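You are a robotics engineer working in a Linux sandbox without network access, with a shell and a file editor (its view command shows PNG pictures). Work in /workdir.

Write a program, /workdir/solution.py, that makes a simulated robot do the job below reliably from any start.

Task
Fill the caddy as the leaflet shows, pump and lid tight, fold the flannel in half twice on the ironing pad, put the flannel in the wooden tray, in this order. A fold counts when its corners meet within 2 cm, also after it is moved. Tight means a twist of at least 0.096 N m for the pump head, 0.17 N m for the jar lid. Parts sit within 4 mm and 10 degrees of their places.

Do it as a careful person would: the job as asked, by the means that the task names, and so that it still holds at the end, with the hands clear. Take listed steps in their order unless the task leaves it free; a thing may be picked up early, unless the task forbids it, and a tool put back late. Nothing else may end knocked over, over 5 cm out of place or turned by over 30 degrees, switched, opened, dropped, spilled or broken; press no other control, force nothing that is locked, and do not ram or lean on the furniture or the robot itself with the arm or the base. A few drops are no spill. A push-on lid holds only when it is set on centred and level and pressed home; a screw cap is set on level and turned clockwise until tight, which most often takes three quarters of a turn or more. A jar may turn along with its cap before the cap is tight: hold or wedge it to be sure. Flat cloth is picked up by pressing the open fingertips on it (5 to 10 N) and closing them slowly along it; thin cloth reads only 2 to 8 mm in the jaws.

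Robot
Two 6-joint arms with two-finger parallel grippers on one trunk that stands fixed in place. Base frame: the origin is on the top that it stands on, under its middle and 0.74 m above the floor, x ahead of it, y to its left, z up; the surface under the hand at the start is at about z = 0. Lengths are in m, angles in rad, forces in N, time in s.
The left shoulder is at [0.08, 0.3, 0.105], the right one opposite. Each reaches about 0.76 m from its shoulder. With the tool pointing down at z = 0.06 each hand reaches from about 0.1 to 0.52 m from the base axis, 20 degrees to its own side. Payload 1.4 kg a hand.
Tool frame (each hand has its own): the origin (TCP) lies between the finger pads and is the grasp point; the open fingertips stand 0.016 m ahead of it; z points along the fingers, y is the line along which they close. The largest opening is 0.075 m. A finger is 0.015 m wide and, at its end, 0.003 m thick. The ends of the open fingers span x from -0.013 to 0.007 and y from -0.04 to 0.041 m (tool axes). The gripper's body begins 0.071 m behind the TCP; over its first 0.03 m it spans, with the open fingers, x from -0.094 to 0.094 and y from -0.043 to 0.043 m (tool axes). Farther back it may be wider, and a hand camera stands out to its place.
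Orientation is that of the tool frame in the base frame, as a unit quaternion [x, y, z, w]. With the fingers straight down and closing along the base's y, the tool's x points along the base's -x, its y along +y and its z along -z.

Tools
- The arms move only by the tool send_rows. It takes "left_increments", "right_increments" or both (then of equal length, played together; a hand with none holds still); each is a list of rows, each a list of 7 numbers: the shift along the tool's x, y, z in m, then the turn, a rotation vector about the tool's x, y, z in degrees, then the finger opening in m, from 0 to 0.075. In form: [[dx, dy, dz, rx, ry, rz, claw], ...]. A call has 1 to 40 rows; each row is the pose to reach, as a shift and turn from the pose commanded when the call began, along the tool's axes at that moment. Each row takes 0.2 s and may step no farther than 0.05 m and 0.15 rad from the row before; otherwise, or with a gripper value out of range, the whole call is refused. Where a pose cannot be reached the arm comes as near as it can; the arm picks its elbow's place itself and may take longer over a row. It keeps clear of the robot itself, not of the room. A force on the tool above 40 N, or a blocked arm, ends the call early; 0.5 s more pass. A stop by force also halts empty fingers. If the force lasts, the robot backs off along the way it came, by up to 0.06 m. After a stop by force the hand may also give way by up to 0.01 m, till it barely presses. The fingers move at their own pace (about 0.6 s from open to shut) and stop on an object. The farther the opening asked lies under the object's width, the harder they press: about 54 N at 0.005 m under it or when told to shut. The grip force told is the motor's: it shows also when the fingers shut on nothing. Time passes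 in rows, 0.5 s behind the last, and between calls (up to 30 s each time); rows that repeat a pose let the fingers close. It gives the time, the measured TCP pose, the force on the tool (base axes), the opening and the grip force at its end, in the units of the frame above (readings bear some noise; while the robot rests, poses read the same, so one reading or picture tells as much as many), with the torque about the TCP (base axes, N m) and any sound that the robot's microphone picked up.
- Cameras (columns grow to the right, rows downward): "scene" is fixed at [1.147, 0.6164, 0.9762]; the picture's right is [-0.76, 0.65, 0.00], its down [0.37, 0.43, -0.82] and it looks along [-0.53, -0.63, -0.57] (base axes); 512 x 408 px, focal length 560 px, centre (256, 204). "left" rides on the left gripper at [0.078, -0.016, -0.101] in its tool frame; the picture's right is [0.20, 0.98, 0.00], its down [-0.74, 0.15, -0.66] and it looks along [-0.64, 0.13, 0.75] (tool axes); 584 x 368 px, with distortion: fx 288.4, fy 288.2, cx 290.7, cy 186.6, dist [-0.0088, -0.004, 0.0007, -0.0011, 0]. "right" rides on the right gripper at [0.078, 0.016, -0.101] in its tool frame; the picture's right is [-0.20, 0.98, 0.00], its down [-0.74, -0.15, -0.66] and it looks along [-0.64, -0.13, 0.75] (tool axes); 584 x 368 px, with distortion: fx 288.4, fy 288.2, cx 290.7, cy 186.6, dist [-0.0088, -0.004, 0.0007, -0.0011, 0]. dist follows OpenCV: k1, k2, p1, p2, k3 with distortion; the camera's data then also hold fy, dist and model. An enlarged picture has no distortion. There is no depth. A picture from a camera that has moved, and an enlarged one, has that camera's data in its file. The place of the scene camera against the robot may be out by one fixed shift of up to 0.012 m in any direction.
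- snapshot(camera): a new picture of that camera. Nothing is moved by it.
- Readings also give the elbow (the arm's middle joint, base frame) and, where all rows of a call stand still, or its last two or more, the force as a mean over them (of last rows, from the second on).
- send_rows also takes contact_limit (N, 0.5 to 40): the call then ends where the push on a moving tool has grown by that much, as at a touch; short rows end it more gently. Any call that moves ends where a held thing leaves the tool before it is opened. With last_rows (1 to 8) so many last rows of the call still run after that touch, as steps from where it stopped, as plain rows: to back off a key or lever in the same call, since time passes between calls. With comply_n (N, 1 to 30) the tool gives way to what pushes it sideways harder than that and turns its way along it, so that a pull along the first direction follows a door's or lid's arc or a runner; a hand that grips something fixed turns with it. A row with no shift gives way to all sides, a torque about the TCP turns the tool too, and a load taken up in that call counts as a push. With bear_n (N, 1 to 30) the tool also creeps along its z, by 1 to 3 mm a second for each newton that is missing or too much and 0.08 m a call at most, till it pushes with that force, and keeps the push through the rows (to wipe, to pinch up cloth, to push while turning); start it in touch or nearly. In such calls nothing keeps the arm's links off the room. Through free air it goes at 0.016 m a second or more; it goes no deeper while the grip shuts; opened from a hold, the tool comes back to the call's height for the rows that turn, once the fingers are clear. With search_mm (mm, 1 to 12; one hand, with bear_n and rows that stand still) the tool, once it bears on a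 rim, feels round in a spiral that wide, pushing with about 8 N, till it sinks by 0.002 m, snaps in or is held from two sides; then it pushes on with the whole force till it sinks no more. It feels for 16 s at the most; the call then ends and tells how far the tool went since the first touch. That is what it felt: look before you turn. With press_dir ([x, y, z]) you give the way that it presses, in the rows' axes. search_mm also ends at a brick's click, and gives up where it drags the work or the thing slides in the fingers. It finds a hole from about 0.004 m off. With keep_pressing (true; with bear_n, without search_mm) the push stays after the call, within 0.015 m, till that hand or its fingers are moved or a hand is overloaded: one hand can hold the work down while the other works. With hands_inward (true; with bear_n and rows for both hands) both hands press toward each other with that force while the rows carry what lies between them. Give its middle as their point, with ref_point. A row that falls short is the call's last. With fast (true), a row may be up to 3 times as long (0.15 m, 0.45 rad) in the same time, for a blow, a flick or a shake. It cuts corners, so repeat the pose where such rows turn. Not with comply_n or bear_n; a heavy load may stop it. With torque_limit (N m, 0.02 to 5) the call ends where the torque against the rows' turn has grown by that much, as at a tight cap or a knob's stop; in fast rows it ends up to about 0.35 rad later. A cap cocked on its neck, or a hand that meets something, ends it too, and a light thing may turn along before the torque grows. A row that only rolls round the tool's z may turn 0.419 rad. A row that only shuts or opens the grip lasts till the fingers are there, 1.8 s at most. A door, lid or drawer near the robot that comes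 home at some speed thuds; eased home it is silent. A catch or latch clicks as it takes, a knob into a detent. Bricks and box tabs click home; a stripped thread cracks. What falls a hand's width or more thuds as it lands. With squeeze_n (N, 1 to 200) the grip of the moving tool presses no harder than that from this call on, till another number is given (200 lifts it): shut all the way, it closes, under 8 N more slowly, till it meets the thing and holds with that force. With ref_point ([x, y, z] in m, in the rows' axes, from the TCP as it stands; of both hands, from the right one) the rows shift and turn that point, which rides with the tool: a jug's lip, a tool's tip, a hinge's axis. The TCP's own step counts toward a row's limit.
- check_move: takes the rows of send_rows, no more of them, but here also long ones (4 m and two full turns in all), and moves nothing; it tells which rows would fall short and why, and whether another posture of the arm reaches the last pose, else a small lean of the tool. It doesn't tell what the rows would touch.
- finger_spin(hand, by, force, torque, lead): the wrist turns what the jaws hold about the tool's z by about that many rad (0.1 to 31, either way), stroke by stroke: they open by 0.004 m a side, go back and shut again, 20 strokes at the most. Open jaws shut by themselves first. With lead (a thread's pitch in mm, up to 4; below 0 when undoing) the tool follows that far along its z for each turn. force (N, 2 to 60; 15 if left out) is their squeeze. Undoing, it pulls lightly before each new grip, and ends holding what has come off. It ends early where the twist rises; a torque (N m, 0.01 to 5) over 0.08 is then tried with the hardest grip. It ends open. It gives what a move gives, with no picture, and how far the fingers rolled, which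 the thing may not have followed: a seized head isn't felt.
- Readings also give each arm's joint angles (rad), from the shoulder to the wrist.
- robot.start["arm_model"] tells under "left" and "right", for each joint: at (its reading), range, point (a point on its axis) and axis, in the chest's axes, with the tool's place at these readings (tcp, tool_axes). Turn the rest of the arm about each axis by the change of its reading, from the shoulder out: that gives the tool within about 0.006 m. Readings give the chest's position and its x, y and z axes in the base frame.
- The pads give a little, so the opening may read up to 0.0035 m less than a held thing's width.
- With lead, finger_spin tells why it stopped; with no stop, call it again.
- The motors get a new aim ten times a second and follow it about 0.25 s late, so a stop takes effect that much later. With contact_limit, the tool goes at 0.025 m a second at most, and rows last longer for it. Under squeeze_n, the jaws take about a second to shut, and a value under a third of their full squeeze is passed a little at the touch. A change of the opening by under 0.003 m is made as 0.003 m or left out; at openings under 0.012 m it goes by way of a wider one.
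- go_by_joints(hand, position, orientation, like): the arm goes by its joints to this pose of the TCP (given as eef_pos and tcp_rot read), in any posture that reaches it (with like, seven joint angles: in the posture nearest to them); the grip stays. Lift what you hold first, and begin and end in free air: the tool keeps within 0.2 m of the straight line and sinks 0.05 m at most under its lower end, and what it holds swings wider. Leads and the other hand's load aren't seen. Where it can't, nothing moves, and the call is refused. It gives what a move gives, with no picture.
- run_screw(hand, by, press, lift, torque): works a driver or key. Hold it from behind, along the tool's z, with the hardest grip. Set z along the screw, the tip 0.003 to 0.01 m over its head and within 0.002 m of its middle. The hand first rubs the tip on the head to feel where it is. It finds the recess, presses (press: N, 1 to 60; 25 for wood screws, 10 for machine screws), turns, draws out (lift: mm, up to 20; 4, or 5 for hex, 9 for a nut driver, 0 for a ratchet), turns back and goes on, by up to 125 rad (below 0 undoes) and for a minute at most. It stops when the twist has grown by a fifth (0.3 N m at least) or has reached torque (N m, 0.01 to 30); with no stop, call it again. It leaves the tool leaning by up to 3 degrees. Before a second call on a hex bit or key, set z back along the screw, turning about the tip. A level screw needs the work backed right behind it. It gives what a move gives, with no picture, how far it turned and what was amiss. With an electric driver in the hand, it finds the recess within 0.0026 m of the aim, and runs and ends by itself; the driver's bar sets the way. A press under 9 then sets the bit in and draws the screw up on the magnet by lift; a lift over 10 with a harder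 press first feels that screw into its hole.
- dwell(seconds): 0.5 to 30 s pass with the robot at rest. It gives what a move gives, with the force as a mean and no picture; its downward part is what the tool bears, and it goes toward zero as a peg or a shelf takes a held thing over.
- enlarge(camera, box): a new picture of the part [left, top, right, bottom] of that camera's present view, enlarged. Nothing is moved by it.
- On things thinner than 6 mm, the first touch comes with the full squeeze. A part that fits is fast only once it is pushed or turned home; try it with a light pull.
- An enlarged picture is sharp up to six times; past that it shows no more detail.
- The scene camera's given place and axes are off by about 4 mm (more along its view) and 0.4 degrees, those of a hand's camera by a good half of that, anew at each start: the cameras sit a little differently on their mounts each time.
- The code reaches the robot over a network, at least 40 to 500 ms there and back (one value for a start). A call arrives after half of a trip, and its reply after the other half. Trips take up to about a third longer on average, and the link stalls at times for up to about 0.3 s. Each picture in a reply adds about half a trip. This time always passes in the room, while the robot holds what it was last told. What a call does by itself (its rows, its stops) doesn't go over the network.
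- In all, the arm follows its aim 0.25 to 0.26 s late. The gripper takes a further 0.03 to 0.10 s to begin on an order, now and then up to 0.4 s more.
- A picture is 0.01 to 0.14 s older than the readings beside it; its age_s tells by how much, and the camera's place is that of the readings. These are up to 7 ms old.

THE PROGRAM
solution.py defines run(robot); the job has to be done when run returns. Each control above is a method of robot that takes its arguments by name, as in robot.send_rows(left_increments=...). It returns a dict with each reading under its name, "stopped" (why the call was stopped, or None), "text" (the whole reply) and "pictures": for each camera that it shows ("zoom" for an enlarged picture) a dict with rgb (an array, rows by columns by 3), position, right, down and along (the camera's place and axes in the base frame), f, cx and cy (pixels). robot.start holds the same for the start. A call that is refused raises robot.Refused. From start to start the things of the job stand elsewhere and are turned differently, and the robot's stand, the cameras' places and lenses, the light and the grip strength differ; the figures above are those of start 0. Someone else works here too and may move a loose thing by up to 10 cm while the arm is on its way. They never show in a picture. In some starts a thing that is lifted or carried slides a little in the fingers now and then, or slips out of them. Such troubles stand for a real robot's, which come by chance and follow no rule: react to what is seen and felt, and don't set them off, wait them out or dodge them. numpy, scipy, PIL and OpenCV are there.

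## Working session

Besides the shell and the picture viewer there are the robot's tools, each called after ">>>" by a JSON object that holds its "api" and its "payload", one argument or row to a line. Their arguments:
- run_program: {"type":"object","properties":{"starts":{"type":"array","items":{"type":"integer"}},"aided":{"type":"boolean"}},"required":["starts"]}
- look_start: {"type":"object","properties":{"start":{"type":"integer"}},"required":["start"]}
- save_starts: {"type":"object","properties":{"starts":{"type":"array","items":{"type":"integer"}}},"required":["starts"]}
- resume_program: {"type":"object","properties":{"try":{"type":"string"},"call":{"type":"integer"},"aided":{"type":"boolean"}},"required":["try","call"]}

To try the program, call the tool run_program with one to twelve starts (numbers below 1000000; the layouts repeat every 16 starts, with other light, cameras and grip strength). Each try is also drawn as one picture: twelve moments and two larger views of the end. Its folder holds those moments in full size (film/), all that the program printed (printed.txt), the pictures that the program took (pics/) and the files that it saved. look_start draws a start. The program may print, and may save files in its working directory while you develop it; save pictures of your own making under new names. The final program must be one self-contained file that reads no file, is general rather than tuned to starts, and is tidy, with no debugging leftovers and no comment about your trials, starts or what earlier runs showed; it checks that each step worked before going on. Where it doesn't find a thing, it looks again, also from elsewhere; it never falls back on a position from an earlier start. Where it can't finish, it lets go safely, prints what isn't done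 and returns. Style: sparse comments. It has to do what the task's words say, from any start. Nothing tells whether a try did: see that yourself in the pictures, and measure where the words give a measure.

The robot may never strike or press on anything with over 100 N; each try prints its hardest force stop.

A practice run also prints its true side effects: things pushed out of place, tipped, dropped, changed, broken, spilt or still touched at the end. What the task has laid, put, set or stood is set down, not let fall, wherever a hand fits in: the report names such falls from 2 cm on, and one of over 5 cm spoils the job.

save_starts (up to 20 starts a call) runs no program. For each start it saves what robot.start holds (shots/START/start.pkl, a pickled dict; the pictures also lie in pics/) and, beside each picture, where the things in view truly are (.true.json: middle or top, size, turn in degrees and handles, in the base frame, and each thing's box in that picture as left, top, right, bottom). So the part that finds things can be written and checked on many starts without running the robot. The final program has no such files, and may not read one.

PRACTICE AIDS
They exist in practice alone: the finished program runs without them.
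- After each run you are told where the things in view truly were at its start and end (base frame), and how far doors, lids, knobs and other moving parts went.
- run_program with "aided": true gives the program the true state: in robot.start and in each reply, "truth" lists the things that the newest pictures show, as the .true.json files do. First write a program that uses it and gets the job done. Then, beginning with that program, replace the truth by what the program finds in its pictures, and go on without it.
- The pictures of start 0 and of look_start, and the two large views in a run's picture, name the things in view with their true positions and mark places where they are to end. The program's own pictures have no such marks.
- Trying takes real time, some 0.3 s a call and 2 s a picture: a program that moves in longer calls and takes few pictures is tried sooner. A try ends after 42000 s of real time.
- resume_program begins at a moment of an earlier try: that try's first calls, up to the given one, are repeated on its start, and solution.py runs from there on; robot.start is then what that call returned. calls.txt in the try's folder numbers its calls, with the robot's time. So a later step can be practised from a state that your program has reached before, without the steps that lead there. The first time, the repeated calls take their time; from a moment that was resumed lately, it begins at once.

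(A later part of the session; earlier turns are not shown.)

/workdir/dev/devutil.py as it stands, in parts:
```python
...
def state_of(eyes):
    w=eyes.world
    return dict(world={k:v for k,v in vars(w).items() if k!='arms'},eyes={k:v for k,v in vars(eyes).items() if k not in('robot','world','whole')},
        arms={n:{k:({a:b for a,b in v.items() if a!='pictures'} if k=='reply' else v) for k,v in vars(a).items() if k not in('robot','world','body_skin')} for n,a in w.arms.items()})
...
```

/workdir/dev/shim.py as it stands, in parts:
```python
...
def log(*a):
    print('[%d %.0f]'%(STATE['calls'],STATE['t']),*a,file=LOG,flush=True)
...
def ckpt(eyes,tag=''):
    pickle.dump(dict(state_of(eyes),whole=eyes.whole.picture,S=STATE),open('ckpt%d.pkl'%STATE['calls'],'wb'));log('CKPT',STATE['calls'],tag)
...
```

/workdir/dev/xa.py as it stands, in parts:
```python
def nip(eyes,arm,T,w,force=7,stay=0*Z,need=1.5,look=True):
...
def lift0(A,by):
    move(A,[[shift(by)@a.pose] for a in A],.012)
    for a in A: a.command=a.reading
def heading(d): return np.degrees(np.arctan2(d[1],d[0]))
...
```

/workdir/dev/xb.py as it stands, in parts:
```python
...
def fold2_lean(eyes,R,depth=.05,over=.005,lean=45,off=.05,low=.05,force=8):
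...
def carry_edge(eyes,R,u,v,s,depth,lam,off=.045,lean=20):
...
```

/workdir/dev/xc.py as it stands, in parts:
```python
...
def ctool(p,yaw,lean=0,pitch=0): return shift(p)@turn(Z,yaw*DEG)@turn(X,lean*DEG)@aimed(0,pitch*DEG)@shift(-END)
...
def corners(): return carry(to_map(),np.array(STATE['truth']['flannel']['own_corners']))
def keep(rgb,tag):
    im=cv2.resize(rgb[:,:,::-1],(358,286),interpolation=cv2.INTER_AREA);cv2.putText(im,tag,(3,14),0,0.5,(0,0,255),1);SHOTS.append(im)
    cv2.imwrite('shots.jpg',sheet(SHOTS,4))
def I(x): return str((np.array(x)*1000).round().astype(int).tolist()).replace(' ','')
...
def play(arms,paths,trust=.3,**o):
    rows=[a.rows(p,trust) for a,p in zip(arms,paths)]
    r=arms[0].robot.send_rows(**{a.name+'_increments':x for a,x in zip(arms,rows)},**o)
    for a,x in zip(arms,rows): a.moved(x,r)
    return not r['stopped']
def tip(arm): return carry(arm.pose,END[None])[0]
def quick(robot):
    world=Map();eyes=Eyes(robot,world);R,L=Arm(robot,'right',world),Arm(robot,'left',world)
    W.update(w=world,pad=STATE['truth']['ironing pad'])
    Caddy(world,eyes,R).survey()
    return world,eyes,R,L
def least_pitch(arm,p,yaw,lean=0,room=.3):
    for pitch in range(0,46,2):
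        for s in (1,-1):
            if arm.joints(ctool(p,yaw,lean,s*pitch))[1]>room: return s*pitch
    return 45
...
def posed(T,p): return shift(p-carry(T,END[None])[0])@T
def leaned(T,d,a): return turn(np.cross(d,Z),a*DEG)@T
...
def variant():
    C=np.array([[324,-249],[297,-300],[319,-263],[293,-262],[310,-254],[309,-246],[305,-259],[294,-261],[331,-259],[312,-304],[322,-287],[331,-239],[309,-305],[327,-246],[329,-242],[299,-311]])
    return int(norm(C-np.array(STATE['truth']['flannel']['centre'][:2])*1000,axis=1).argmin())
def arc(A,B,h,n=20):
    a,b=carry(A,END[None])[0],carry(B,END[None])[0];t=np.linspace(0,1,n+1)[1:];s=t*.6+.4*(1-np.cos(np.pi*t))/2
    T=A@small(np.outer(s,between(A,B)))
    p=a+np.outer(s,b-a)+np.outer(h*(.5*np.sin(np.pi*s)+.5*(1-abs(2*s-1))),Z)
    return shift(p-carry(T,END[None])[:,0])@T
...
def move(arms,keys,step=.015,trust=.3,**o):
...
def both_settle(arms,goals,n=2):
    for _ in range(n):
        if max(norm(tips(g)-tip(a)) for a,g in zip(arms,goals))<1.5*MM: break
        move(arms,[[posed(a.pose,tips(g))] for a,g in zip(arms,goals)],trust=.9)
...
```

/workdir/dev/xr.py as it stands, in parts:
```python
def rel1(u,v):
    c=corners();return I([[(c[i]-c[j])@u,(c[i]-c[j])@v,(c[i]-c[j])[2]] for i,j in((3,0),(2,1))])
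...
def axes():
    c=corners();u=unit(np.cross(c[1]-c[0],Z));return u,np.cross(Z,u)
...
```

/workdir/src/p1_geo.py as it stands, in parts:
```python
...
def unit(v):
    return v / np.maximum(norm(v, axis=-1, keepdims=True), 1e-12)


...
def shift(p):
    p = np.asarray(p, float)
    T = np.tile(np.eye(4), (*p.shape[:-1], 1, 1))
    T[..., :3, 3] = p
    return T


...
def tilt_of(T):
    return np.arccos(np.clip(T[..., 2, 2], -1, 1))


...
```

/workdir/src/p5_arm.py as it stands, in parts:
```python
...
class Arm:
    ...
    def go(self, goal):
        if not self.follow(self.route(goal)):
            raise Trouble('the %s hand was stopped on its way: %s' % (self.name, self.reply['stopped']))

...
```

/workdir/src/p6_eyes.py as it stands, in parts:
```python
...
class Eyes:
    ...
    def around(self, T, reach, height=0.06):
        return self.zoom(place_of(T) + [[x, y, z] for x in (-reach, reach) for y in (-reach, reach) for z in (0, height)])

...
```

View /workdir/dev/v.png

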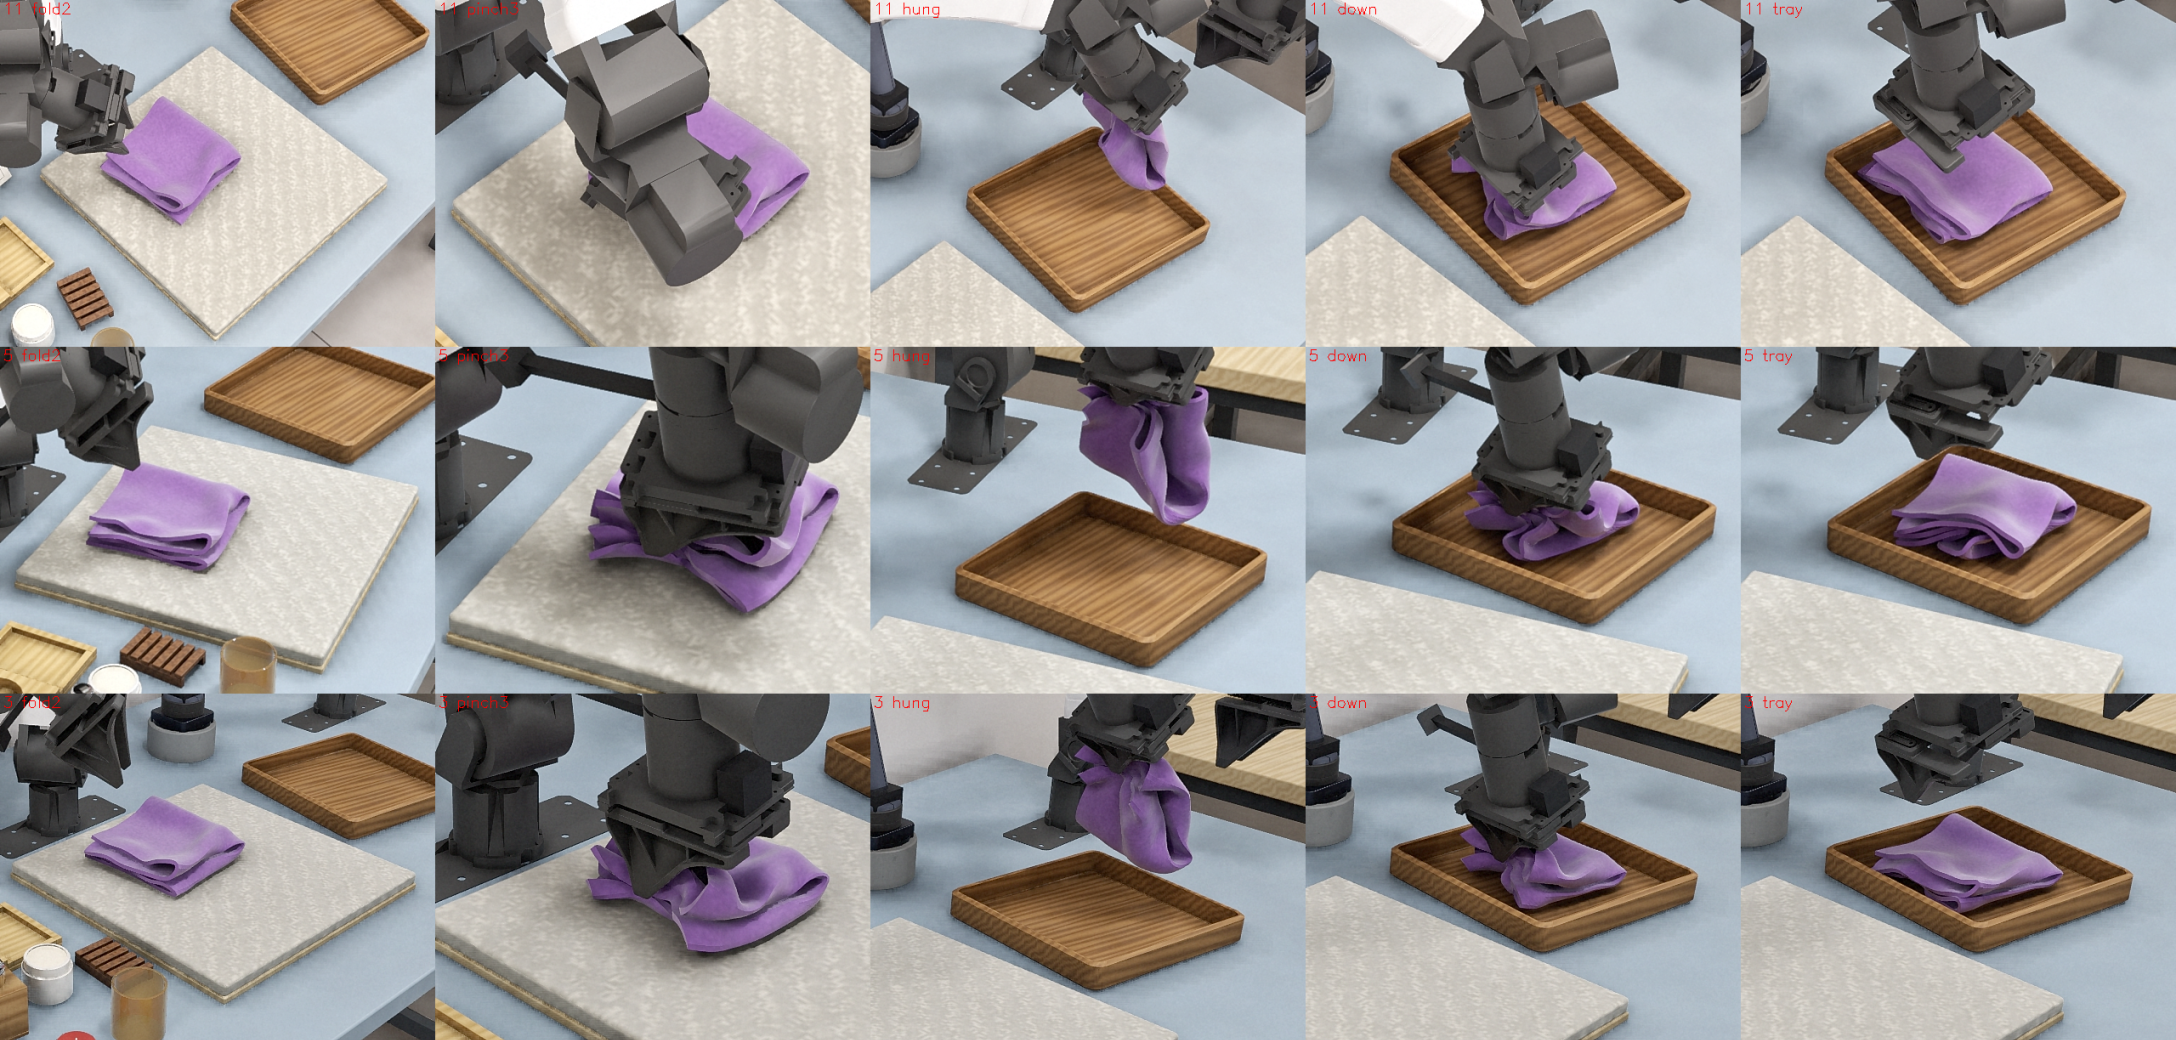

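```bash
cd /workdir; cat > dev/xd.py <<'E'
def shot(eyes,tag,c=None,r=.17,h=.1):
    view=eyes.around(eyes.world['pad'] if c is None else shift(c),r,h);keep(view.rgb,tag);f=STATE['truth']['flannel']
    log('#',tag,I(corners()),'top',f['top_z'],f['lies_open'])
    pickle.dump(dict(state=state_of(eyes),picture=view.picture,corners=corners(),tag=tag),open('shot%03d.pkl'%STATE['calls'],'wb'))
def fold1_near(eyes,R,L,delta,over,span,depth=.045,D=.055,lean=40,inset=.04,low=.042):
    u,v=axes();A=(R,L);yaw=heading(u);d=unit(u+v)
    c=corners();c[:,2]=.025;w=D+.012;p=c[1]-(D-w/2)*d;near=(c[2,0]+c[3,0])/2
    nip(eyes,L,ctool(p,yaw-45,0,least_pitch(L,p,yaw-45,0,.25)),w,6,-d);shot(eyes,'left')
    c=corners();c[:,2]=.025;w=depth+.012;p=c[0]+inset*v-(depth-w/2)*u
    nip(eyes,R,posed(leaned(ctool(p,yaw-90),-u,3),p),w,6,-u);shot(eyes,'both')
    lift0(A,.012*Z);gap=span-(tip(L)-tip(R))@v;log('@ gap',I(gap));pull=np.clip(.225-near,.03,.07)
    G=[shift(.004*Z+s*gap/2*v)@a.pose for a,s in zip(A,(-1,1))];H=[shift(pull*u+.008*Z+.004*v)@g for g in G]
    move(A,list(zip(G,H)),.012);both_settle(A,H,1);shot(eyes,'pinched')
    c=corners();v=unit((c[2]-c[3])*[1,1,0]);u=np.cross(v,Z);yaw=heading(u);c[:,2]=0
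    H=[(.282-(tip(a)-c[i])@u,(tip(a)-c[i])@v) for a,i in zip(A,(3,2))];log('@ held',I(H),'span',I((tip(L)-tip(R))@v),'chord',I(norm(c[2]-c[3])),'pull',I(pull))
    m=(c[2]+c[3])/2-delta*v
    Q=[m+(h[0]-over)*u+s*(span-.002)/2*v+low*Z for h,s in zip(H,(-1,1))]
    G=[posed(leaned(ctool(Q[0],yaw-90),u,lean),Q[0]),posed(leaned(ctool(Q[1],yaw-135),unit(u-v),lean),Q[1])]
    move(A,[[shift(-.02*u+.015*Z)@a.pose] for a in A],.012)
    move(A,[arc(a.pose,g,.07,6) for a,g in zip(A,G)]);both_settle(A,G);shot(eyes,'laid')
    log('@ tips',I([tip(a)-q for a,q in zip(A,Q)]),[round(180-np.degrees(tilt_of(a.pose))) for a in A])
    for a in A: a.claw=.03;a.gripping=False
    play(A,[[a.pose]*3 for a in A],0)
    for a in A: T=a.pose;move((a,),[[shift(-.028*T[:3,2]+.004*Z)@T,shift(-.036*T[:3,2]+.04*Z)@T]],.012)
    L.go(ctool([.25,.3,.12],0));shot(eyes,'fold1');ckpt(eyes)
    log('@ FOLD1',I([delta,over,span]),rel1(u,v))
def experiment(robot):
    world,eyes,R,L=quick(robot);V=variant()
    fold1_near(eyes,R,L,(.004,.010)[V%2],.003,(.204,.209)[V//2%2])
    u,v,s=fold2_lean(eyes,R,off=(.035,.05)[(V//4+V)%2],over=.002)
    carry_edge(eyes,R,u,v,s,.06,(22,28,34)[V//4%3],.04)
E
dev/mk.sh dev/devutil.py dev/shim.py dev/xc.py dev/xr.py dev/xa.py dev/xb.py dev/xd.py
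```

```text
(no output)
```

>>> {"api": "run_program", "payload": {
  "starts": [0,1,2,3,4,5,6,7,8,9,10,11],
  "aided": true
}}

```text
start 0: the program ran to its end; ended at 135 s after 72 calls; force stops 0; side effects: none; picture: runs/027_start0/film.png
truly, at the start (base frame, m): dispenser bottle middle [0.331, -0.718, 0.049], turned 115.0 degrees; hand cream jar middle [0.336, -0.536, 0.021], turned 95.0 degrees; tealight holder middle [0.423, -0.653, 0.017], turned 89.0 degrees; red tealight middle [0.422, -0.572, 0.008], turned 62.0 degrees; amber glass shade middle [0.423, -0.491, 0.028], turned 89.0 degrees; soap dish middle [0.496, -0.669, 0.008], turned -173.0 degrees; slatted soap rest middle [0.335, -0.472, 0.008], turned 90.0 degrees; honey soap middle [0.495, -0.511, 0.011], turned 171.0 degrees; pump head middle [0.351, -0.62, 0.051], turned 95.0 degrees; jar lid middle [0.415, -0.771, 0.007], turned 91.0 degrees; flannel middle [0.324, -0.249, 0.025], its own corners [[0.48, -0.384, 0.026], [0.459, -0.103, 0.027], [0.176, -0.119, 0.025], [0.197, -0.4, 0.025]], 100% lying open; ironing pad top [0.325, -0.25, 0.022], turned 92.0 degrees; wooden tray top [0.231, 0.061, 0.005], turned 82.0 degrees; bamboo caddy middle [0.23, -0.615, 0.009], turned 90.0 degrees; caddy leaflet middle [0.059, -0.654, 0.133], turned 90.0 degrees; pump block middle [0.344, -0.621, 0.027], turned 95.0 degrees
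truly, at the end (base frame, m): dispenser bottle middle [0.331, -0.718, 0.049], turned 115.0 degrees; hand cream jar middle [0.336, -0.536, 0.021], turned 95.0 degrees; tealight holder middle [0.423, -0.653, 0.017], turned 89.0 degrees; red tealight middle [0.422, -0.572, 0.008], turned 62.0 degrees; amber glass shade middle [0.423, -0.491, 0.028], turned 89.0 degrees; soap dish middle [0.496, -0.669, 0.008], turned -173.0 degrees; slatted soap rest middle [0.335, -0.472, 0.008], turned 90.0 degrees; honey soap middle [0.495, -0.511, 0.011], turned 171.0 degrees; pump head middle [0.351, -0.62, 0.051], turned 95.0 degrees; jar lid middle [0.415, -0.771, 0.007], turned 91.0 degrees; flannel middle [0.227, 0.056, 0.018], its own corners [[0.153, 0.0, 0.013], [0.144, 0.009, 0.015], [0.15, 0.026, 0.029], [0.156, -0.002, 0.008]], 28% lying open; ironing pad top [0.325, -0.25, 0.022], turned 92.0 degrees; wooden tray top [0.231, 0.061, 0.005], turned 82.0 degrees; wooden tray middle [0.231, 0.061, 0.015], turned 82.0 degrees; ironing pad middle [0.325, -0.25, 0.011], turned 92.0 degrees

start 1: the program ran to its end; ended at 125 s after 73 calls; force stops 0; side effects: none; picture: runs/027_start1/film.png
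truly, at the start (base frame, m): dispenser bottle middle [0.283, -0.778, 0.049], turned 113.0 degrees; hand cream jar middle [0.275, -0.604, 0.021], turned 82.0 degrees; tealight holder middle [0.37, -0.695, 0.017], turned 90.0 degrees; red tealight middle [0.434, -0.636, 0.008], turned 73.0 degrees; amber glass shade middle [0.367, -0.556, 0.028], turned 75.0 degrees; soap dish middle [0.455, -0.785, 0.008], turned 179.0 degrees; slatted soap rest middle [0.285, -0.522, 0.008], turned 90.0 degrees; honey soap middle [0.448, -0.557, 0.011], turned -158.0 degrees; pump head middle [0.301, -0.697, 0.051], turned 98.0 degrees; jar lid middle [0.382, -0.774, 0.007], turned 91.0 degrees; flannel middle [0.297, -0.3, 0.025], its own corners [[0.462, -0.425, 0.026], [0.424, -0.146, 0.027], [0.142, -0.18, 0.025], [0.181, -0.459, 0.025]], 100% lying open; ironing pad top [0.299, -0.301, 0.022], turned 95.0 degrees; wooden tray top [0.23, 0.028, 0.005], turned 89.0 degrees; bamboo caddy middle [0.18, -0.665, 0.009], turned 90.0 degrees; caddy leaflet middle [-0.06, -0.607, 0.133], turned 81.0 degrees; pump block middle [0.295, -0.698, 0.027], turned 98.0 degrees
truly, at the end (base frame, m): dispenser bottle middle [0.283, -0.778, 0.049], turned 113.0 degrees; hand cream jar middle [0.275, -0.604, 0.021], turned 82.0 degrees; tealight holder middle [0.37, -0.695, 0.017], turned 90.0 degrees; red tealight middle [0.434, -0.636, 0.008], turned 73.0 degrees; amber glass shade middle [0.367, -0.556, 0.028], turned 75.0 degrees; soap dish middle [0.455, -0.785, 0.008], turned 179.0 degrees; slatted soap rest middle [0.285, -0.522, 0.008], turned 90.0 degrees; honey soap middle [0.448, -0.557, 0.011], turned -158.0 degrees; pump head middle [0.301, -0.697, 0.051], turned 98.0 degrees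; jar lid middle [0.382, -0.774, 0.007], turned 91.0 degrees; flannel middle [0.215, 0.02, 0.019], its own corners [[0.156, -0.058, 0.008], [0.162, -0.052, 0.016], [0.165, -0.037, 0.035], [0.154, -0.042, 0.008]], 28% lying open; ironing pad top [0.299, -0.301, 0.022], turned 95.0 degrees; wooden tray top [0.23, 0.028, 0.005], turned 89.0 degrees; wooden tray middle [0.23, 0.028, 0.015], turned 89.0 degrees; ironing pad middle [0.299, -0.301, 0.011], turned 95.0 degrees

start 2: the program ran to its end; ended at 139 s after 74 calls; force stops 0; side effects: none; picture: runs/027_start2/film.png
truly, at the start (base frame, m): dispenser bottle middle [0.325, -0.729, 0.049], turned 102.0 degrees; hand cream jar middle [0.349, -0.558, 0.021], turned 85.0 degrees; tealight holder middle [0.42, -0.645, 0.017], turned 90.0 degrees; red tealight middle [0.42, -0.585, 0.008], turned 90.0 degrees; amber glass shade middle [0.433, -0.519, 0.028], turned 72.0 degrees; soap dish middle [0.504, -0.678, 0.008], turned 171.0 degrees; slatted soap rest middle [0.344, -0.487, 0.008], turned 85.0 degrees; honey soap middle [0.51, -0.549, 0.011], turned -178.0 degrees; pump head middle [0.345, -0.637, 0.051], turned 105.0 degrees; jar lid middle [0.416, -0.758, 0.007], turned 69.0 degrees; flannel middle [0.319, -0.263, 0.025], its own corners [[0.473, -0.4, 0.026], [0.458, -0.119, 0.027], [0.174, -0.13, 0.025], [0.19, -0.411, 0.025]], 100% lying open; ironing pad top [0.321, -0.264, 0.022], turned 91.0 degrees; wooden tray top [0.23, 0.053, 0.005], turned 79.0 degrees; bamboo caddy middle [0.23, -0.615, 0.009], turned 90.0 degrees; pump block middle [0.339, -0.638, 0.027], turned 105.0 degrees; caddy leaflet middle [-0.012, -0.643, 0.133], turned 91.0 degrees
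truly, at the end (base frame, m): dispenser bottle middle [0.325, -0.729, 0.049], turned 102.0 degrees; hand cream jar middle [0.349, -0.558, 0.021], turned 85.0 degrees; tealight holder middle [0.42, -0.645, 0.017], turned 90.0 degrees; red tealight middle [0.42, -0.585, 0.008], turned 90.0 degrees; amber glass shade middle [0.433, -0.519, 0.028], turned 72.0 degrees; soap dish middle [0.504, -0.678, 0.008], turned 171.0 degrees; slatted soap rest middle [0.344, -0.487, 0.008], turned 85.0 degrees; honey soap middle [0.51, -0.549, 0.011], turned -178.0 degrees; pump head middle [0.345, -0.637, 0.051], turned 105.0 degrees; jar lid middle [0.416, -0.758, 0.007], turned 69.0 degrees; flannel middle [0.22, 0.035, 0.018], its own corners [[0.143, -0.018, 0.013], [0.137, -0.009, 0.013], [0.141, 0.003, 0.028], [0.147, -0.017, 0.008]], 28% lying open; ironing pad top [0.321, -0.264, 0.022], turned 91.0 degrees; wooden tray top [0.23, 0.053, 0.005], turned 79.0 degrees; wooden tray middle [0.23, 0.053, 0.015], turned 79.0 degrees; ironing pad middle [0.321, -0.264, 0.011], turned 91.0 degrees

start 3: the program ran to its end; ended at 139 s after 91 calls; force stops 0; side effects: none; picture: runs/027_start3/film.png
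truly, at the start (base frame, m): dispenser bottle middle [0.351, -0.719, 0.049], turned 86.0 degrees; hand cream jar middle [0.326, -0.539, 0.021], turned 94.0 degrees; tealight holder middle [0.42, -0.645, 0.017], turned 90.0 degrees; red tealight middle [0.42, -0.585, 0.008], turned 90.0 degrees; amber glass shade middle [0.429, -0.517, 0.028], turned 86.0 degrees; soap dish middle [0.497, -0.669, 0.008], turned 178.0 degrees; slatted soap rest middle [0.345, -0.467, 0.008], turned 88.0 degrees; honey soap middle [0.505, -0.552, 0.011], turned 168.0 degrees; pump head middle [0.342, -0.618, 0.051], turned 81.0 degrees; jar lid middle [0.448, -0.753, 0.007], turned 89.0 degrees; flannel middle [0.293, -0.262, 0.025], its own corners [[0.444, -0.402, 0.026], [0.434, -0.121, 0.027], [0.15, -0.127, 0.025], [0.16, -0.408, 0.025]], 100% lying open; ironing pad top [0.294, -0.263, 0.022], turned 90.0 degrees; wooden tray top [0.255, 0.064, 0.005], turned 81.0 degrees; bamboo caddy middle [0.23, -0.615, 0.009], turned 90.0 degrees; pump block middle [0.336, -0.617, 0.027], turned 81.0 degrees; caddy leaflet middle [-0.015, -0.64, 0.133], turned 81.0 degrees
truly, at the end (base frame, m): dispenser bottle middle [0.351, -0.719, 0.049], turned 86.0 degrees; hand cream jar middle [0.326, -0.539, 0.021], turned 94.0 degrees; tealight holder middle [0.42, -0.645, 0.017], turned 90.0 degrees; red tealight middle [0.42, -0.585, 0.008], turned 90.0 degrees; amber glass shade middle [0.429, -0.517, 0.028], turned 86.0 degrees; soap dish middle [0.497, -0.669, 0.008], turned 178.0 degrees; slatted soap rest middle [0.345, -0.467, 0.008], turned 88.0 degrees; honey soap middle [0.505, -0.552, 0.011], turned 168.0 degrees; pump head middle [0.342, -0.618, 0.051], turned 81.0 degrees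; jar lid middle [0.448, -0.753, 0.007], turned 89.0 degrees; flannel middle [0.147, 0.033, 0.039], its own corners [[0.241, -0.059, 0.029], [0.125, 0.066, 0.011], [0.148, -0.015, 0.02], [0.069, 0.071, 0.02]], 24% lying open; ironing pad top [0.295, -0.267, 0.022], turned 91.0 degrees; wooden tray top [0.213, 0.01, 0.017], turned 109.0 degrees; wooden tray middle [0.212, 0.011, 0.027], turned 109.0 degrees; ironing pad middle [0.295, -0.267, 0.011], turned 91.0 degrees

start 4: the program ran to its end; ended at 141 s after 75 calls; force stops 0; side effects: none; picture: runs/027_start4/film.png
truly, at the start (base frame, m): dispenser bottle middle [0.33, -0.739, 0.049], turned 98.0 degrees; hand cream jar middle [0.321, -0.55, 0.021], turned 84.0 degrees; tealight holder middle [0.414, -0.646, 0.017], turned 94.0 degrees; red tealight middle [0.411, -0.562, 0.008], turned 96.0 degrees; amber glass shade middle [0.42, -0.48, 0.028], turned 79.0 degrees; soap dish middle [0.501, -0.695, 0.008], turned 161.0 degrees; slatted soap rest middle [0.335, -0.472, 0.008], turned 90.0 degrees; honey soap middle [0.505, -0.492, 0.011], turned -162.0 degrees; pump head middle [0.339, -0.631, 0.051], turned 87.0 degrees; jar lid middle [0.413, -0.769, 0.007], turned 82.0 degrees; flannel middle [0.31, -0.254, 0.025], its own corners [[0.457, -0.399, 0.026], [0.455, -0.118, 0.027], [0.172, -0.114, 0.025], [0.173, -0.396, 0.025]], 100% lying open; ironing pad top [0.311, -0.255, 0.022], turned 88.0 degrees; wooden tray top [0.363, 0.072, 0.005], turned 78.0 degrees; bamboo caddy middle [0.23, -0.615, 0.009], turned 90.0 degrees; caddy leaflet middle [0.022, -0.671, 0.133], turned 99.0 degrees; pump block middle [0.333, -0.63, 0.027], turned 87.0 degrees
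truly, at the end (base frame, m): dispenser bottle middle [0.33, -0.739, 0.049], turned 98.0 degrees; hand cream jar middle [0.321, -0.55, 0.021], turned 84.0 degrees; tealight holder middle [0.414, -0.646, 0.017], turned 94.0 degrees; red tealight middle [0.411, -0.562, 0.008], turned 96.0 degrees; amber glass shade middle [0.42, -0.48, 0.028], turned 79.0 degrees; soap dish middle [0.501, -0.695, 0.008], turned 161.0 degrees; slatted soap rest middle [0.335, -0.472, 0.008], turned 90.0 degrees; honey soap middle [0.505, -0.492, 0.011], turned -162.0 degrees; pump head middle [0.339, -0.631, 0.051], turned 87.0 degrees; jar lid middle [0.413, -0.769, 0.007], turned 82.0 degrees; flannel middle [0.354, 0.073, 0.022], its own corners [[0.29, 0.022, 0.008], [0.29, 0.036, 0.042], [0.27, 0.069, 0.017], [0.284, 0.067, 0.009]], 27% lying open; ironing pad top [0.311, -0.256, 0.022], turned 88.0 degrees; wooden tray top [0.363, 0.072, 0.005], turned 78.0 degrees; wooden tray middle [0.363, 0.072, 0.015], turned 78.0 degrees; ironing pad middle [0.311, -0.256, 0.011], turned 88.0 degrees

start 5: the program ran to its end; ended at 155 s after 82 calls; force stops 0; side effects: none; picture: runs/027_start5/film.png
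truly, at the start (base frame, m): dispenser bottle middle [0.344, -0.704, 0.049], turned 110.0 degrees; hand cream jar middle [0.33, -0.542, 0.021], turned 86.0 degrees; tealight holder middle [0.422, -0.648, 0.017], turned 89.0 degrees; red tealight middle [0.437, -0.567, 0.008], turned 52.0 degrees; amber glass shade middle [0.429, -0.47, 0.028], turned 73.0 degrees; soap dish middle [0.502, -0.695, 0.008], turned -170.0 degrees; slatted soap rest middle [0.338, -0.457, 0.008], turned 84.0 degrees; honey soap middle [0.513, -0.497, 0.011], turned 167.0 degrees; pump head middle [0.348, -0.619, 0.051], turned 93.0 degrees; jar lid middle [0.423, -0.746, 0.007], turned 97.0 degrees; flannel middle [0.309, -0.246, 0.025], its own corners [[0.465, -0.381, 0.026], [0.446, -0.101, 0.027], [0.162, -0.115, 0.025], [0.181, -0.396, 0.025]], 100% lying open; ironing pad top [0.31, -0.247, 0.022], turned 91.0 degrees; wooden tray top [0.295, 0.084, 0.005], turned 77.0 degrees; bamboo caddy middle [0.23, -0.615, 0.009], turned 90.0 degrees; pump block middle [0.342, -0.619, 0.027], turned 93.0 degrees; caddy leaflet middle [0.002, -0.656, 0.133], turned 100.0 degrees
truly, at the end (base frame, m): dispenser bottle middle [0.344, -0.704, 0.049], turned 110.0 degrees; hand cream jar middle [0.33, -0.542, 0.021], turned 86.0 degrees; tealight holder middle [0.422, -0.648, 0.017], turned 89.0 degrees; red tealight middle [0.437, -0.567, 0.008], turned 52.0 degrees; amber glass shade middle [0.429, -0.47, 0.028], turned 73.0 degrees; soap dish middle [0.502, -0.695, 0.008], turned -170.0 degrees; slatted soap rest middle [0.338, -0.457, 0.008], turned 84.0 degrees; honey soap middle [0.513, -0.497, 0.011], turned 167.0 degrees; pump head middle [0.348, -0.619, 0.051], turned 93.0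 degrees; jar lid middle [0.423, -0.746, 0.007], turned 97.0 degrees; flannel middle [0.288, 0.076, 0.019], its own corners [[0.21, 0.018, 0.022], [0.208, 0.037, 0.03], [0.212, 0.056, 0.036], [0.216, 0.023, 0.008]], 29% lying open; ironing pad top [0.31, -0.247, 0.022], turned 91.0 degrees; wooden tray top [0.295, 0.084, 0.005], turned 77.0 degrees; wooden tray middle [0.295, 0.084, 0.015], turned 77.0 degrees; ironing pad middle [0.31, -0.247, 0.011], turned 91.0 degrees

start 6: the program ran to its end; ended at 124 s after 78 calls; force stops 0; side effects: none; picture: runs/027_start6/film.png
truly, at the start (base frame, m): dispenser bottle middle [0.325, -0.703, 0.049], turned 98.0 degrees; hand cream jar middle [0.335, -0.545, 0.021], turned 90.0 degrees; tealight holder middle [0.416, -0.648, 0.017], turned 94.0 degrees; red tealight middle [0.46, -0.57, 0.008], turned 87.0 degrees; amber glass shade middle [0.431, -0.503, 0.028], turned 94.0 degrees; soap dish middle [0.505, -0.705, 0.008], turned -176.0 degrees; slatted soap rest middle [0.351, -0.48, 0.008], turned 89.0 degrees; honey soap middle [0.505, -0.487, 0.011], turned -163.0 degrees; pump head middle [0.327, -0.621, 0.051], turned 89.0 degrees; jar lid middle [0.415, -0.758, 0.007], turned 102.0 degrees; flannel middle [0.305, -0.259, 0.025], its own corners [[0.457, -0.4, 0.026], [0.447, -0.119, 0.027], [0.163, -0.124, 0.025], [0.173, -0.405, 0.025]], 100% lying open; ironing pad top [0.307, -0.261, 0.022], turned 90.0 degrees; wooden tray top [0.304, 0.09, 0.005], turned 118.0 degrees; bamboo caddy middle [0.23, -0.615, 0.009], turned 90.0 degrees; pump block middle [0.321, -0.621, 0.027], turned 89.0 degrees; caddy leaflet middle [0.065, -0.688, 0.133], turned 89.0 degrees
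truly, at the end (base frame, m): dispenser bottle middle [0.325, -0.703, 0.049], turned 98.0 degrees; hand cream jar middle [0.335, -0.545, 0.021], turned 90.0 degrees; tealight holder middle [0.416, -0.648, 0.017], turned 94.0 degrees; red tealight middle [0.46, -0.57, 0.008], turned 87.0 degrees; amber glass shade middle [0.431, -0.503, 0.028], turned 94.0 degrees; soap dish middle [0.505, -0.705, 0.008], turned -176.0 degrees; slatted soap rest middle [0.351, -0.48, 0.008], turned 89.0 degrees; honey soap middle [0.505, -0.487, 0.011], turned -163.0 degrees; pump head middle [0.327, -0.621, 0.051], turned 89.0 degrees; jar lid middle [0.415, -0.758, 0.007], turned 102.0 degrees; flannel middle [0.305, 0.077, 0.017], its own corners [[0.28, -0.015, 0.013], [0.274, -0.013, 0.015], [0.269, 0.002, 0.028], [0.281, -0.01, 0.008]], 28% lying open; ironing pad top [0.306, -0.26, 0.022], turned 90.0 degrees; wooden tray top [0.304, 0.09, 0.005], turned 118.0 degrees; wooden tray middle [0.304, 0.09, 0.015], turned 118.0 degrees; ironing pad middle [0.306, -0.26, 0.011], turned 90.0 degrees

start 7: the program ran to its end; ended at 133 s after 80 calls; force stops 0; side effects: none; picture: runs/027_start7/film.png
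truly, at the start (base frame, m): dispenser bottle middle [0.333, -0.716, 0.049], turned 86.0 degrees; hand cream jar middle [0.352, -0.552, 0.021], turned 91.0 degrees; tealight holder middle [0.409, -0.647, 0.017], turned 85.0 degrees; red tealight middle [0.414, -0.581, 0.008], turned 95.0 degrees; amber glass shade middle [0.431, -0.51, 0.028], turned 100.0 degrees; soap dish middle [0.496, -0.726, 0.008], turned 179.0 degrees; slatted soap rest middle [0.351, -0.488, 0.008], turned 92.0 degrees; honey soap middle [0.514, -0.53, 0.011], turned 173.0 degrees; pump head middle [0.327, -0.627, 0.051], turned 90.0 degrees; jar lid middle [0.41, -0.717, 0.007], turned 90.0 degrees; flannel middle [0.294, -0.261, 0.025], its own corners [[0.449, -0.398, 0.026], [0.432, -0.117, 0.027], [0.149, -0.129, 0.025], [0.165, -0.41, 0.025]], 100% lying open; ironing pad top [0.295, -0.262, 0.022], turned 91.0 degrees; wooden tray top [0.348, 0.072, 0.005], turned 123.0 degrees; bamboo caddy middle [0.23, -0.615, 0.009], turned 90.0 degrees; pump block middle [0.321, -0.627, 0.027], turned 90.0 degrees; caddy leaflet middle [0.011, -0.652, 0.133], turned 90.0 degrees
truly, at the end (base frame, m): dispenser bottle middle [0.333, -0.716, 0.049], turned 86.0 degrees; hand cream jar middle [0.352, -0.552, 0.021], turned 91.0 degrees; tealight holder middle [0.409, -0.647, 0.017], turned 85.0 degrees; red tealight middle [0.414, -0.581, 0.008], turned 95.0 degrees; amber glass shade middle [0.431, -0.51, 0.028], turned 100.0 degrees; soap dish middle [0.496, -0.726, 0.008], turned 179.0 degrees; slatted soap rest middle [0.351, -0.488, 0.008], turned 92.0 degrees; honey soap middle [0.514, -0.53, 0.011], turned 173.0 degrees; pump head middle [0.327, -0.627, 0.051], turned 90.0 degrees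; jar lid middle [0.41, -0.717, 0.007], turned 90.0 degrees; flannel middle [0.357, 0.053, 0.02], its own corners [[0.348, -0.043, 0.011], [0.332, -0.032, 0.019], [0.325, -0.022, 0.032], [0.343, -0.035, 0.008]], 28% lying open; ironing pad top [0.295, -0.262, 0.022], turned 91.0 degrees; wooden tray top [0.348, 0.072, 0.005], turned 123.0 degrees; wooden tray middle [0.348, 0.072, 0.015], turned 123.0 degrees; ironing pad middle [0.295, -0.262, 0.011], turned 91.0 degrees

start 8: the program ran to its end; ended at 120 s after 71 calls; force stops 0; side effects: none; picture: runs/027_start8/film.png
truly, at the start (base frame, m): dispenser bottle middle [0.334, -0.735, 0.049], turned 72.0 degrees; hand cream jar middle [0.324, -0.549, 0.021], turned 89.0 degrees; tealight holder middle [0.42, -0.645, 0.017], turned 90.0 degrees; red tealight middle [0.389, -0.557, 0.008], turned 92.0 degrees; amber glass shade middle [0.503, -0.478, 0.028], turned 102.0 degrees; soap dish middle [0.5, -0.672, 0.008], turned -174.0 degrees; slatted soap rest middle [0.368, -0.467, 0.008], turned 83.0 degrees; honey soap middle [0.499, -0.572, 0.011], turned 177.0 degrees; pump head middle [0.338, -0.639, 0.051], turned 97.0 degrees; jar lid middle [0.447, -0.761, 0.007], turned 76.0 degrees; flannel middle [0.331, -0.259, 0.025], its own corners [[0.482, -0.399, 0.026], [0.472, -0.118, 0.027], [0.188, -0.123, 0.025], [0.198, -0.405, 0.025]], 100% lying open; ironing pad top [0.332, -0.26, 0.022], turned 90.0 degrees; wooden tray top [0.367, 0.056, 0.005], turned 73.0 degrees; bamboo caddy middle [0.23, -0.615, 0.009], turned 90.0 degrees; caddy leaflet middle [0.011, -0.67, 0.133], turned 95.0 degrees; pump block middle [0.332, -0.639, 0.027], turned 97.0 degrees
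truly, at the end (base frame, m): dispenser bottle middle [0.334, -0.735, 0.049], turned 72.0 degrees; hand cream jar middle [0.324, -0.549, 0.021], turned 89.0 degrees; tealight holder middle [0.42, -0.645, 0.017], turned 90.0 degrees; red tealight middle [0.389, -0.557, 0.008], turned 92.0 degrees; amber glass shade middle [0.503, -0.478, 0.028], turned 102.0 degrees; soap dish middle [0.5, -0.672, 0.008], turned -174.0 degrees; slatted soap rest middle [0.368, -0.467, 0.008], turned 83.0 degrees; honey soap middle [0.499, -0.572, 0.011], turned 177.0 degrees; pump head middle [0.338, -0.639, 0.051], turned 97.0 degrees; jar lid middle [0.447, -0.761, 0.007], turned 76.0 degrees; flannel middle [0.357, 0.063, 0.02], its own corners [[0.283, 0.016, 0.013], [0.281, 0.025, 0.017], [0.276, 0.039, 0.025], [0.284, 0.023, 0.008]], 27% lying open; ironing pad top [0.333, -0.254, 0.022], turned 89.0 degrees; wooden tray top [0.367, 0.056, 0.005], turned 73.0 degrees; wooden tray middle [0.367, 0.056, 0.015], turned 73.0 degrees; ironing pad middle [0.333, -0.254, 0.011], turned 89.0 degrees

start 9: the program ran to its end; ended at 110 s after 69 calls; force stops 0; side effects: wr face cloth is still touched; picture: runs/027_start9/film.png
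truly, at the start (base frame, m): dispenser bottle middle [0.281, -0.802, 0.049], turned 83.0 degrees; hand cream jar middle [0.271, -0.609, 0.021], turned 88.0 degrees; tealight holder middle [0.365, -0.698, 0.017], turned 89.0 degrees; red tealight middle [0.369, -0.622, 0.008], turned 78.0 degrees; amber glass shade middle [0.383, -0.537, 0.028], turned 81.0 degrees; soap dish middle [0.45, -0.766, 0.008], turned 173.0 degrees; slatted soap rest middle [0.281, -0.537, 0.008], turned 84.0 degrees; honey soap middle [0.441, -0.649, 0.011], turned 157.0 degrees; pump head middle [0.292, -0.682, 0.051], turned 92.0 degrees; jar lid middle [0.369, -0.805, 0.007], turned 70.0 degrees; flannel middle [0.312, -0.304, 0.025], its own corners [[0.474, -0.432, 0.026], [0.442, -0.153, 0.027], [0.159, -0.181, 0.025], [0.191, -0.46, 0.025]], 100% lying open; ironing pad top [0.313, -0.305, 0.022], turned 94.0 degrees; wooden tray top [0.19, 0.039, 0.005], turned 94.0 degrees; bamboo caddy middle [0.18, -0.665, 0.009], turned 90.0 degrees; caddy leaflet middle [-0.083, -0.624, 0.133], turned 91.0 degrees; pump block middle [0.285, -0.682, 0.027], turned 92.0 degrees
truly, at the end (base frame, m): dispenser bottle middle [0.281, -0.802, 0.049], turned 83.0 degrees; hand cream jar middle [0.271, -0.609, 0.021], turned 88.0 degrees; tealight holder middle [0.365, -0.698, 0.017], turned 89.0 degrees; red tealight middle [0.369, -0.622, 0.008], turned 78.0 degrees; amber glass shade middle [0.383, -0.537, 0.028], turned 81.0 degrees; soap dish middle [0.45, -0.766, 0.008], turned 173.0 degrees; slatted soap rest middle [0.281, -0.537, 0.008], turned 84.0 degrees; honey soap middle [0.441, -0.649, 0.011], turned 157.0 degrees; pump head middle [0.292, -0.682, 0.051], turned 92.0 degrees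; jar lid middle [0.369, -0.805, 0.007], turned 70.0 degrees; flannel middle [0.264, -0.233, 0.109], its own corners [[0.213, -0.271, 0.106], [0.194, -0.278, 0.118], [0.194, -0.257, 0.124], [0.221, -0.26, 0.097]], 16% lying open; ironing pad top [0.313, -0.303, 0.022], turned 94.0 degrees; wooden tray top [0.19, 0.039, 0.005], turned 94.0 degrees; ironing pad middle [0.313, -0.303, 0.011], turned 94.0 degrees; wooden tray middle [0.19, 0.039, 0.015], turned 94.0 degrees; bamboo caddy middle [0.18, -0.665, 0.009], turned 90.0 degrees
st*(i==0),**o): log('@ STOP',arms[0].reply['stopped'][:90]);return False
           ~~~~^^^^^^^^^^^^^^^^^^^^^^^^^^^^^^^^^^^^^^^^^^^^^^^^^^^
  File "solution.py", line 1483, in play
    r=arms[0].robot.send_rows(**{a.name+'_increments':x for a,x in zip(arms,rows)},**o)
  File "solution.py", line 1408, in g
    r=f(**k);STATE['calls']+=1;s.note(r)
           ~~~~~~~~~~~~^^
Refused: row 1 steps farther than a row can; nothing moved

start 10: the program ran to its end; ended at 118 s after 74 calls; force stops 0; side effects: none; picture: runs/027_start10/film.png
truly, at the start (base frame, m): dispenser bottle middle [0.279, -0.804, 0.049], turned 103.0 degrees; hand cream jar middle [0.3, -0.628, 0.021], turned 100.0 degrees; tealight holder middle [0.37, -0.695, 0.017], turned 90.0 degrees; red tealight middle [0.432, -0.601, 0.008], turned 97.0 degrees; amber glass shade middle [0.373, -0.519, 0.028], turned 116.0 degrees; soap dish middle [0.449, -0.786, 0.008], turned -176.0 degrees; slatted soap rest middle [0.285, -0.504, 0.008], turned 93.0 degrees; honey soap middle [0.456, -0.527, 0.011], turned -179.0 degrees; pump head middle [0.29, -0.717, 0.051], turned 106.0 degrees; jar lid middle [0.376, -0.803, 0.007], turned 87.0 degrees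; flannel middle [0.322, -0.287, 0.025], its own corners [[0.473, -0.428, 0.026], [0.463, -0.147, 0.027], [0.179, -0.151, 0.025], [0.189, -0.433, 0.025]], 100% lying open; ironing pad top [0.323, -0.288, 0.022], turned 90.0 degrees; wooden tray top [0.339, 0.036, 0.005], turned 94.0 degrees; bamboo caddy middle [0.18, -0.665, 0.009], turned 90.0 degrees; caddy leaflet middle [-0.031, -0.724, 0.133], turned 90.0 degrees; pump block middle [0.284, -0.718, 0.027], turned 106.0 degrees
truly, at the end (base frame, m): dispenser bottle middle [0.279, -0.804, 0.049], turned 103.0 degrees; hand cream jar middle [0.3, -0.628, 0.021], turned 100.0 degrees; tealight holder middle [0.37, -0.695, 0.017], turned 90.0 degrees; red tealight middle [0.432, -0.601, 0.008], turned 97.0 degrees; amber glass shade middle [0.373, -0.519, 0.028], turned 116.0 degrees; soap dish middle [0.449, -0.786, 0.008], turned -176.0 degrees; slatted soap rest middle [0.285, -0.504, 0.008], turned 93.0 degrees; honey soap middle [0.456, -0.527, 0.011], turned -179.0 degrees; pump head middle [0.29, -0.717, 0.051], turned 106.0 degrees; jar lid middle [0.376, -0.803, 0.007], turned 87.0 degrees; flannel middle [0.345, 0.042, 0.019], its own corners [[0.284, -0.023, 0.028], [0.278, -0.02, 0.032], [0.268, 0.0, 0.028], [0.3, -0.026, 0.008]], 27% lying open; ironing pad top [0.323, -0.285, 0.022], turned 89.0 degrees; wooden tray top [0.339, 0.036, 0.005], turned 94.0 degrees; wooden tray middle [0.339, 0.036, 0.015], turned 94.0 degrees; ironing pad middle [0.323, -0.285, 0.011], turned 89.0 degrees

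start 11: the program ran to its end; ended at 128 s after 73 calls; force stops 0; side effects: none; picture: runs/027_start11/film.png
truly, at the start (base frame, m): dispenser bottle middle [0.325, -0.72, 0.049], turned 103.0 degrees; hand cream jar middle [0.332, -0.559, 0.021], turned 92.0 degrees; tealight holder middle [0.42, -0.645, 0.017], turned 90.0 degrees; red tealight middle [0.42, -0.585, 0.008], turned 90.0 degrees; amber glass shade middle [0.428, -0.519, 0.028], turned 86.0 degrees; soap dish middle [0.499, -0.674, 0.008], turned 168.0 degrees; slatted soap rest middle [0.342, -0.484, 0.008], turned 73.0 degrees; honey soap middle [0.509, -0.532, 0.011], turned 176.0 degrees; pump head middle [0.33, -0.64, 0.051], turned 94.0 degrees; jar lid middle [0.413, -0.727, 0.007], turned 91.0 degrees; flannel middle [0.331, -0.239, 0.025], its own corners [[0.479, -0.384, 0.026], [0.476, -0.102, 0.027], [0.192, -0.101, 0.025], [0.195, -0.382, 0.025]], 100% lying open; ironing pad top [0.332, -0.241, 0.022], turned 88.0 degrees; wooden tray top [0.266, 0.085, 0.005], turned 79.0 degrees; bamboo caddy middle [0.23, -0.615, 0.009], turned 90.0 degrees; caddy leaflet middle [0.048, -0.641, 0.133], turned 92.0 degrees; pump block middle [0.324, -0.641, 0.027], turned 94.0 degrees
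truly, at the end (base frame, m): dispenser bottle middle [0.325, -0.72, 0.049], turned 103.0 degrees; hand cream jar middle [0.332, -0.559, 0.021], turned 92.0 degrees; tealight holder middle [0.42, -0.645, 0.017], turned 90.0 degrees; red tealight middle [0.42, -0.585, 0.008], turned 90.0 degrees; amber glass shade middle [0.428, -0.519, 0.028], turned 86.0 degrees; soap dish middle [0.499, -0.674, 0.008], turned 168.0 degrees; slatted soap rest middle [0.342, -0.484, 0.008], turned 73.0 degrees; honey soap middle [0.509, -0.532, 0.011], turned 176.0 degrees; pump head middle [0.33, -0.64, 0.051], turned 94.0 degrees; jar lid middle [0.413, -0.727, 0.007], turned 91.0 degrees; flannel middle [0.282, 0.068, 0.019], its own corners [[0.199, -0.003, 0.013], [0.34, 0.01, 0.017], [0.19, 0.044, 0.022], [0.203, 0.001, 0.008]], 31% lying open; ironing pad top [0.332, -0.241, 0.022], turned 88.0 degrees; wooden tray top [0.266, 0.085, 0.005], turned 79.0 degrees; wooden tray middle [0.266, 0.085, 0.015], turned 79.0 degrees; ironing pad middle [0.332, -0.241, 0.011], turned 88.0 degrees
```

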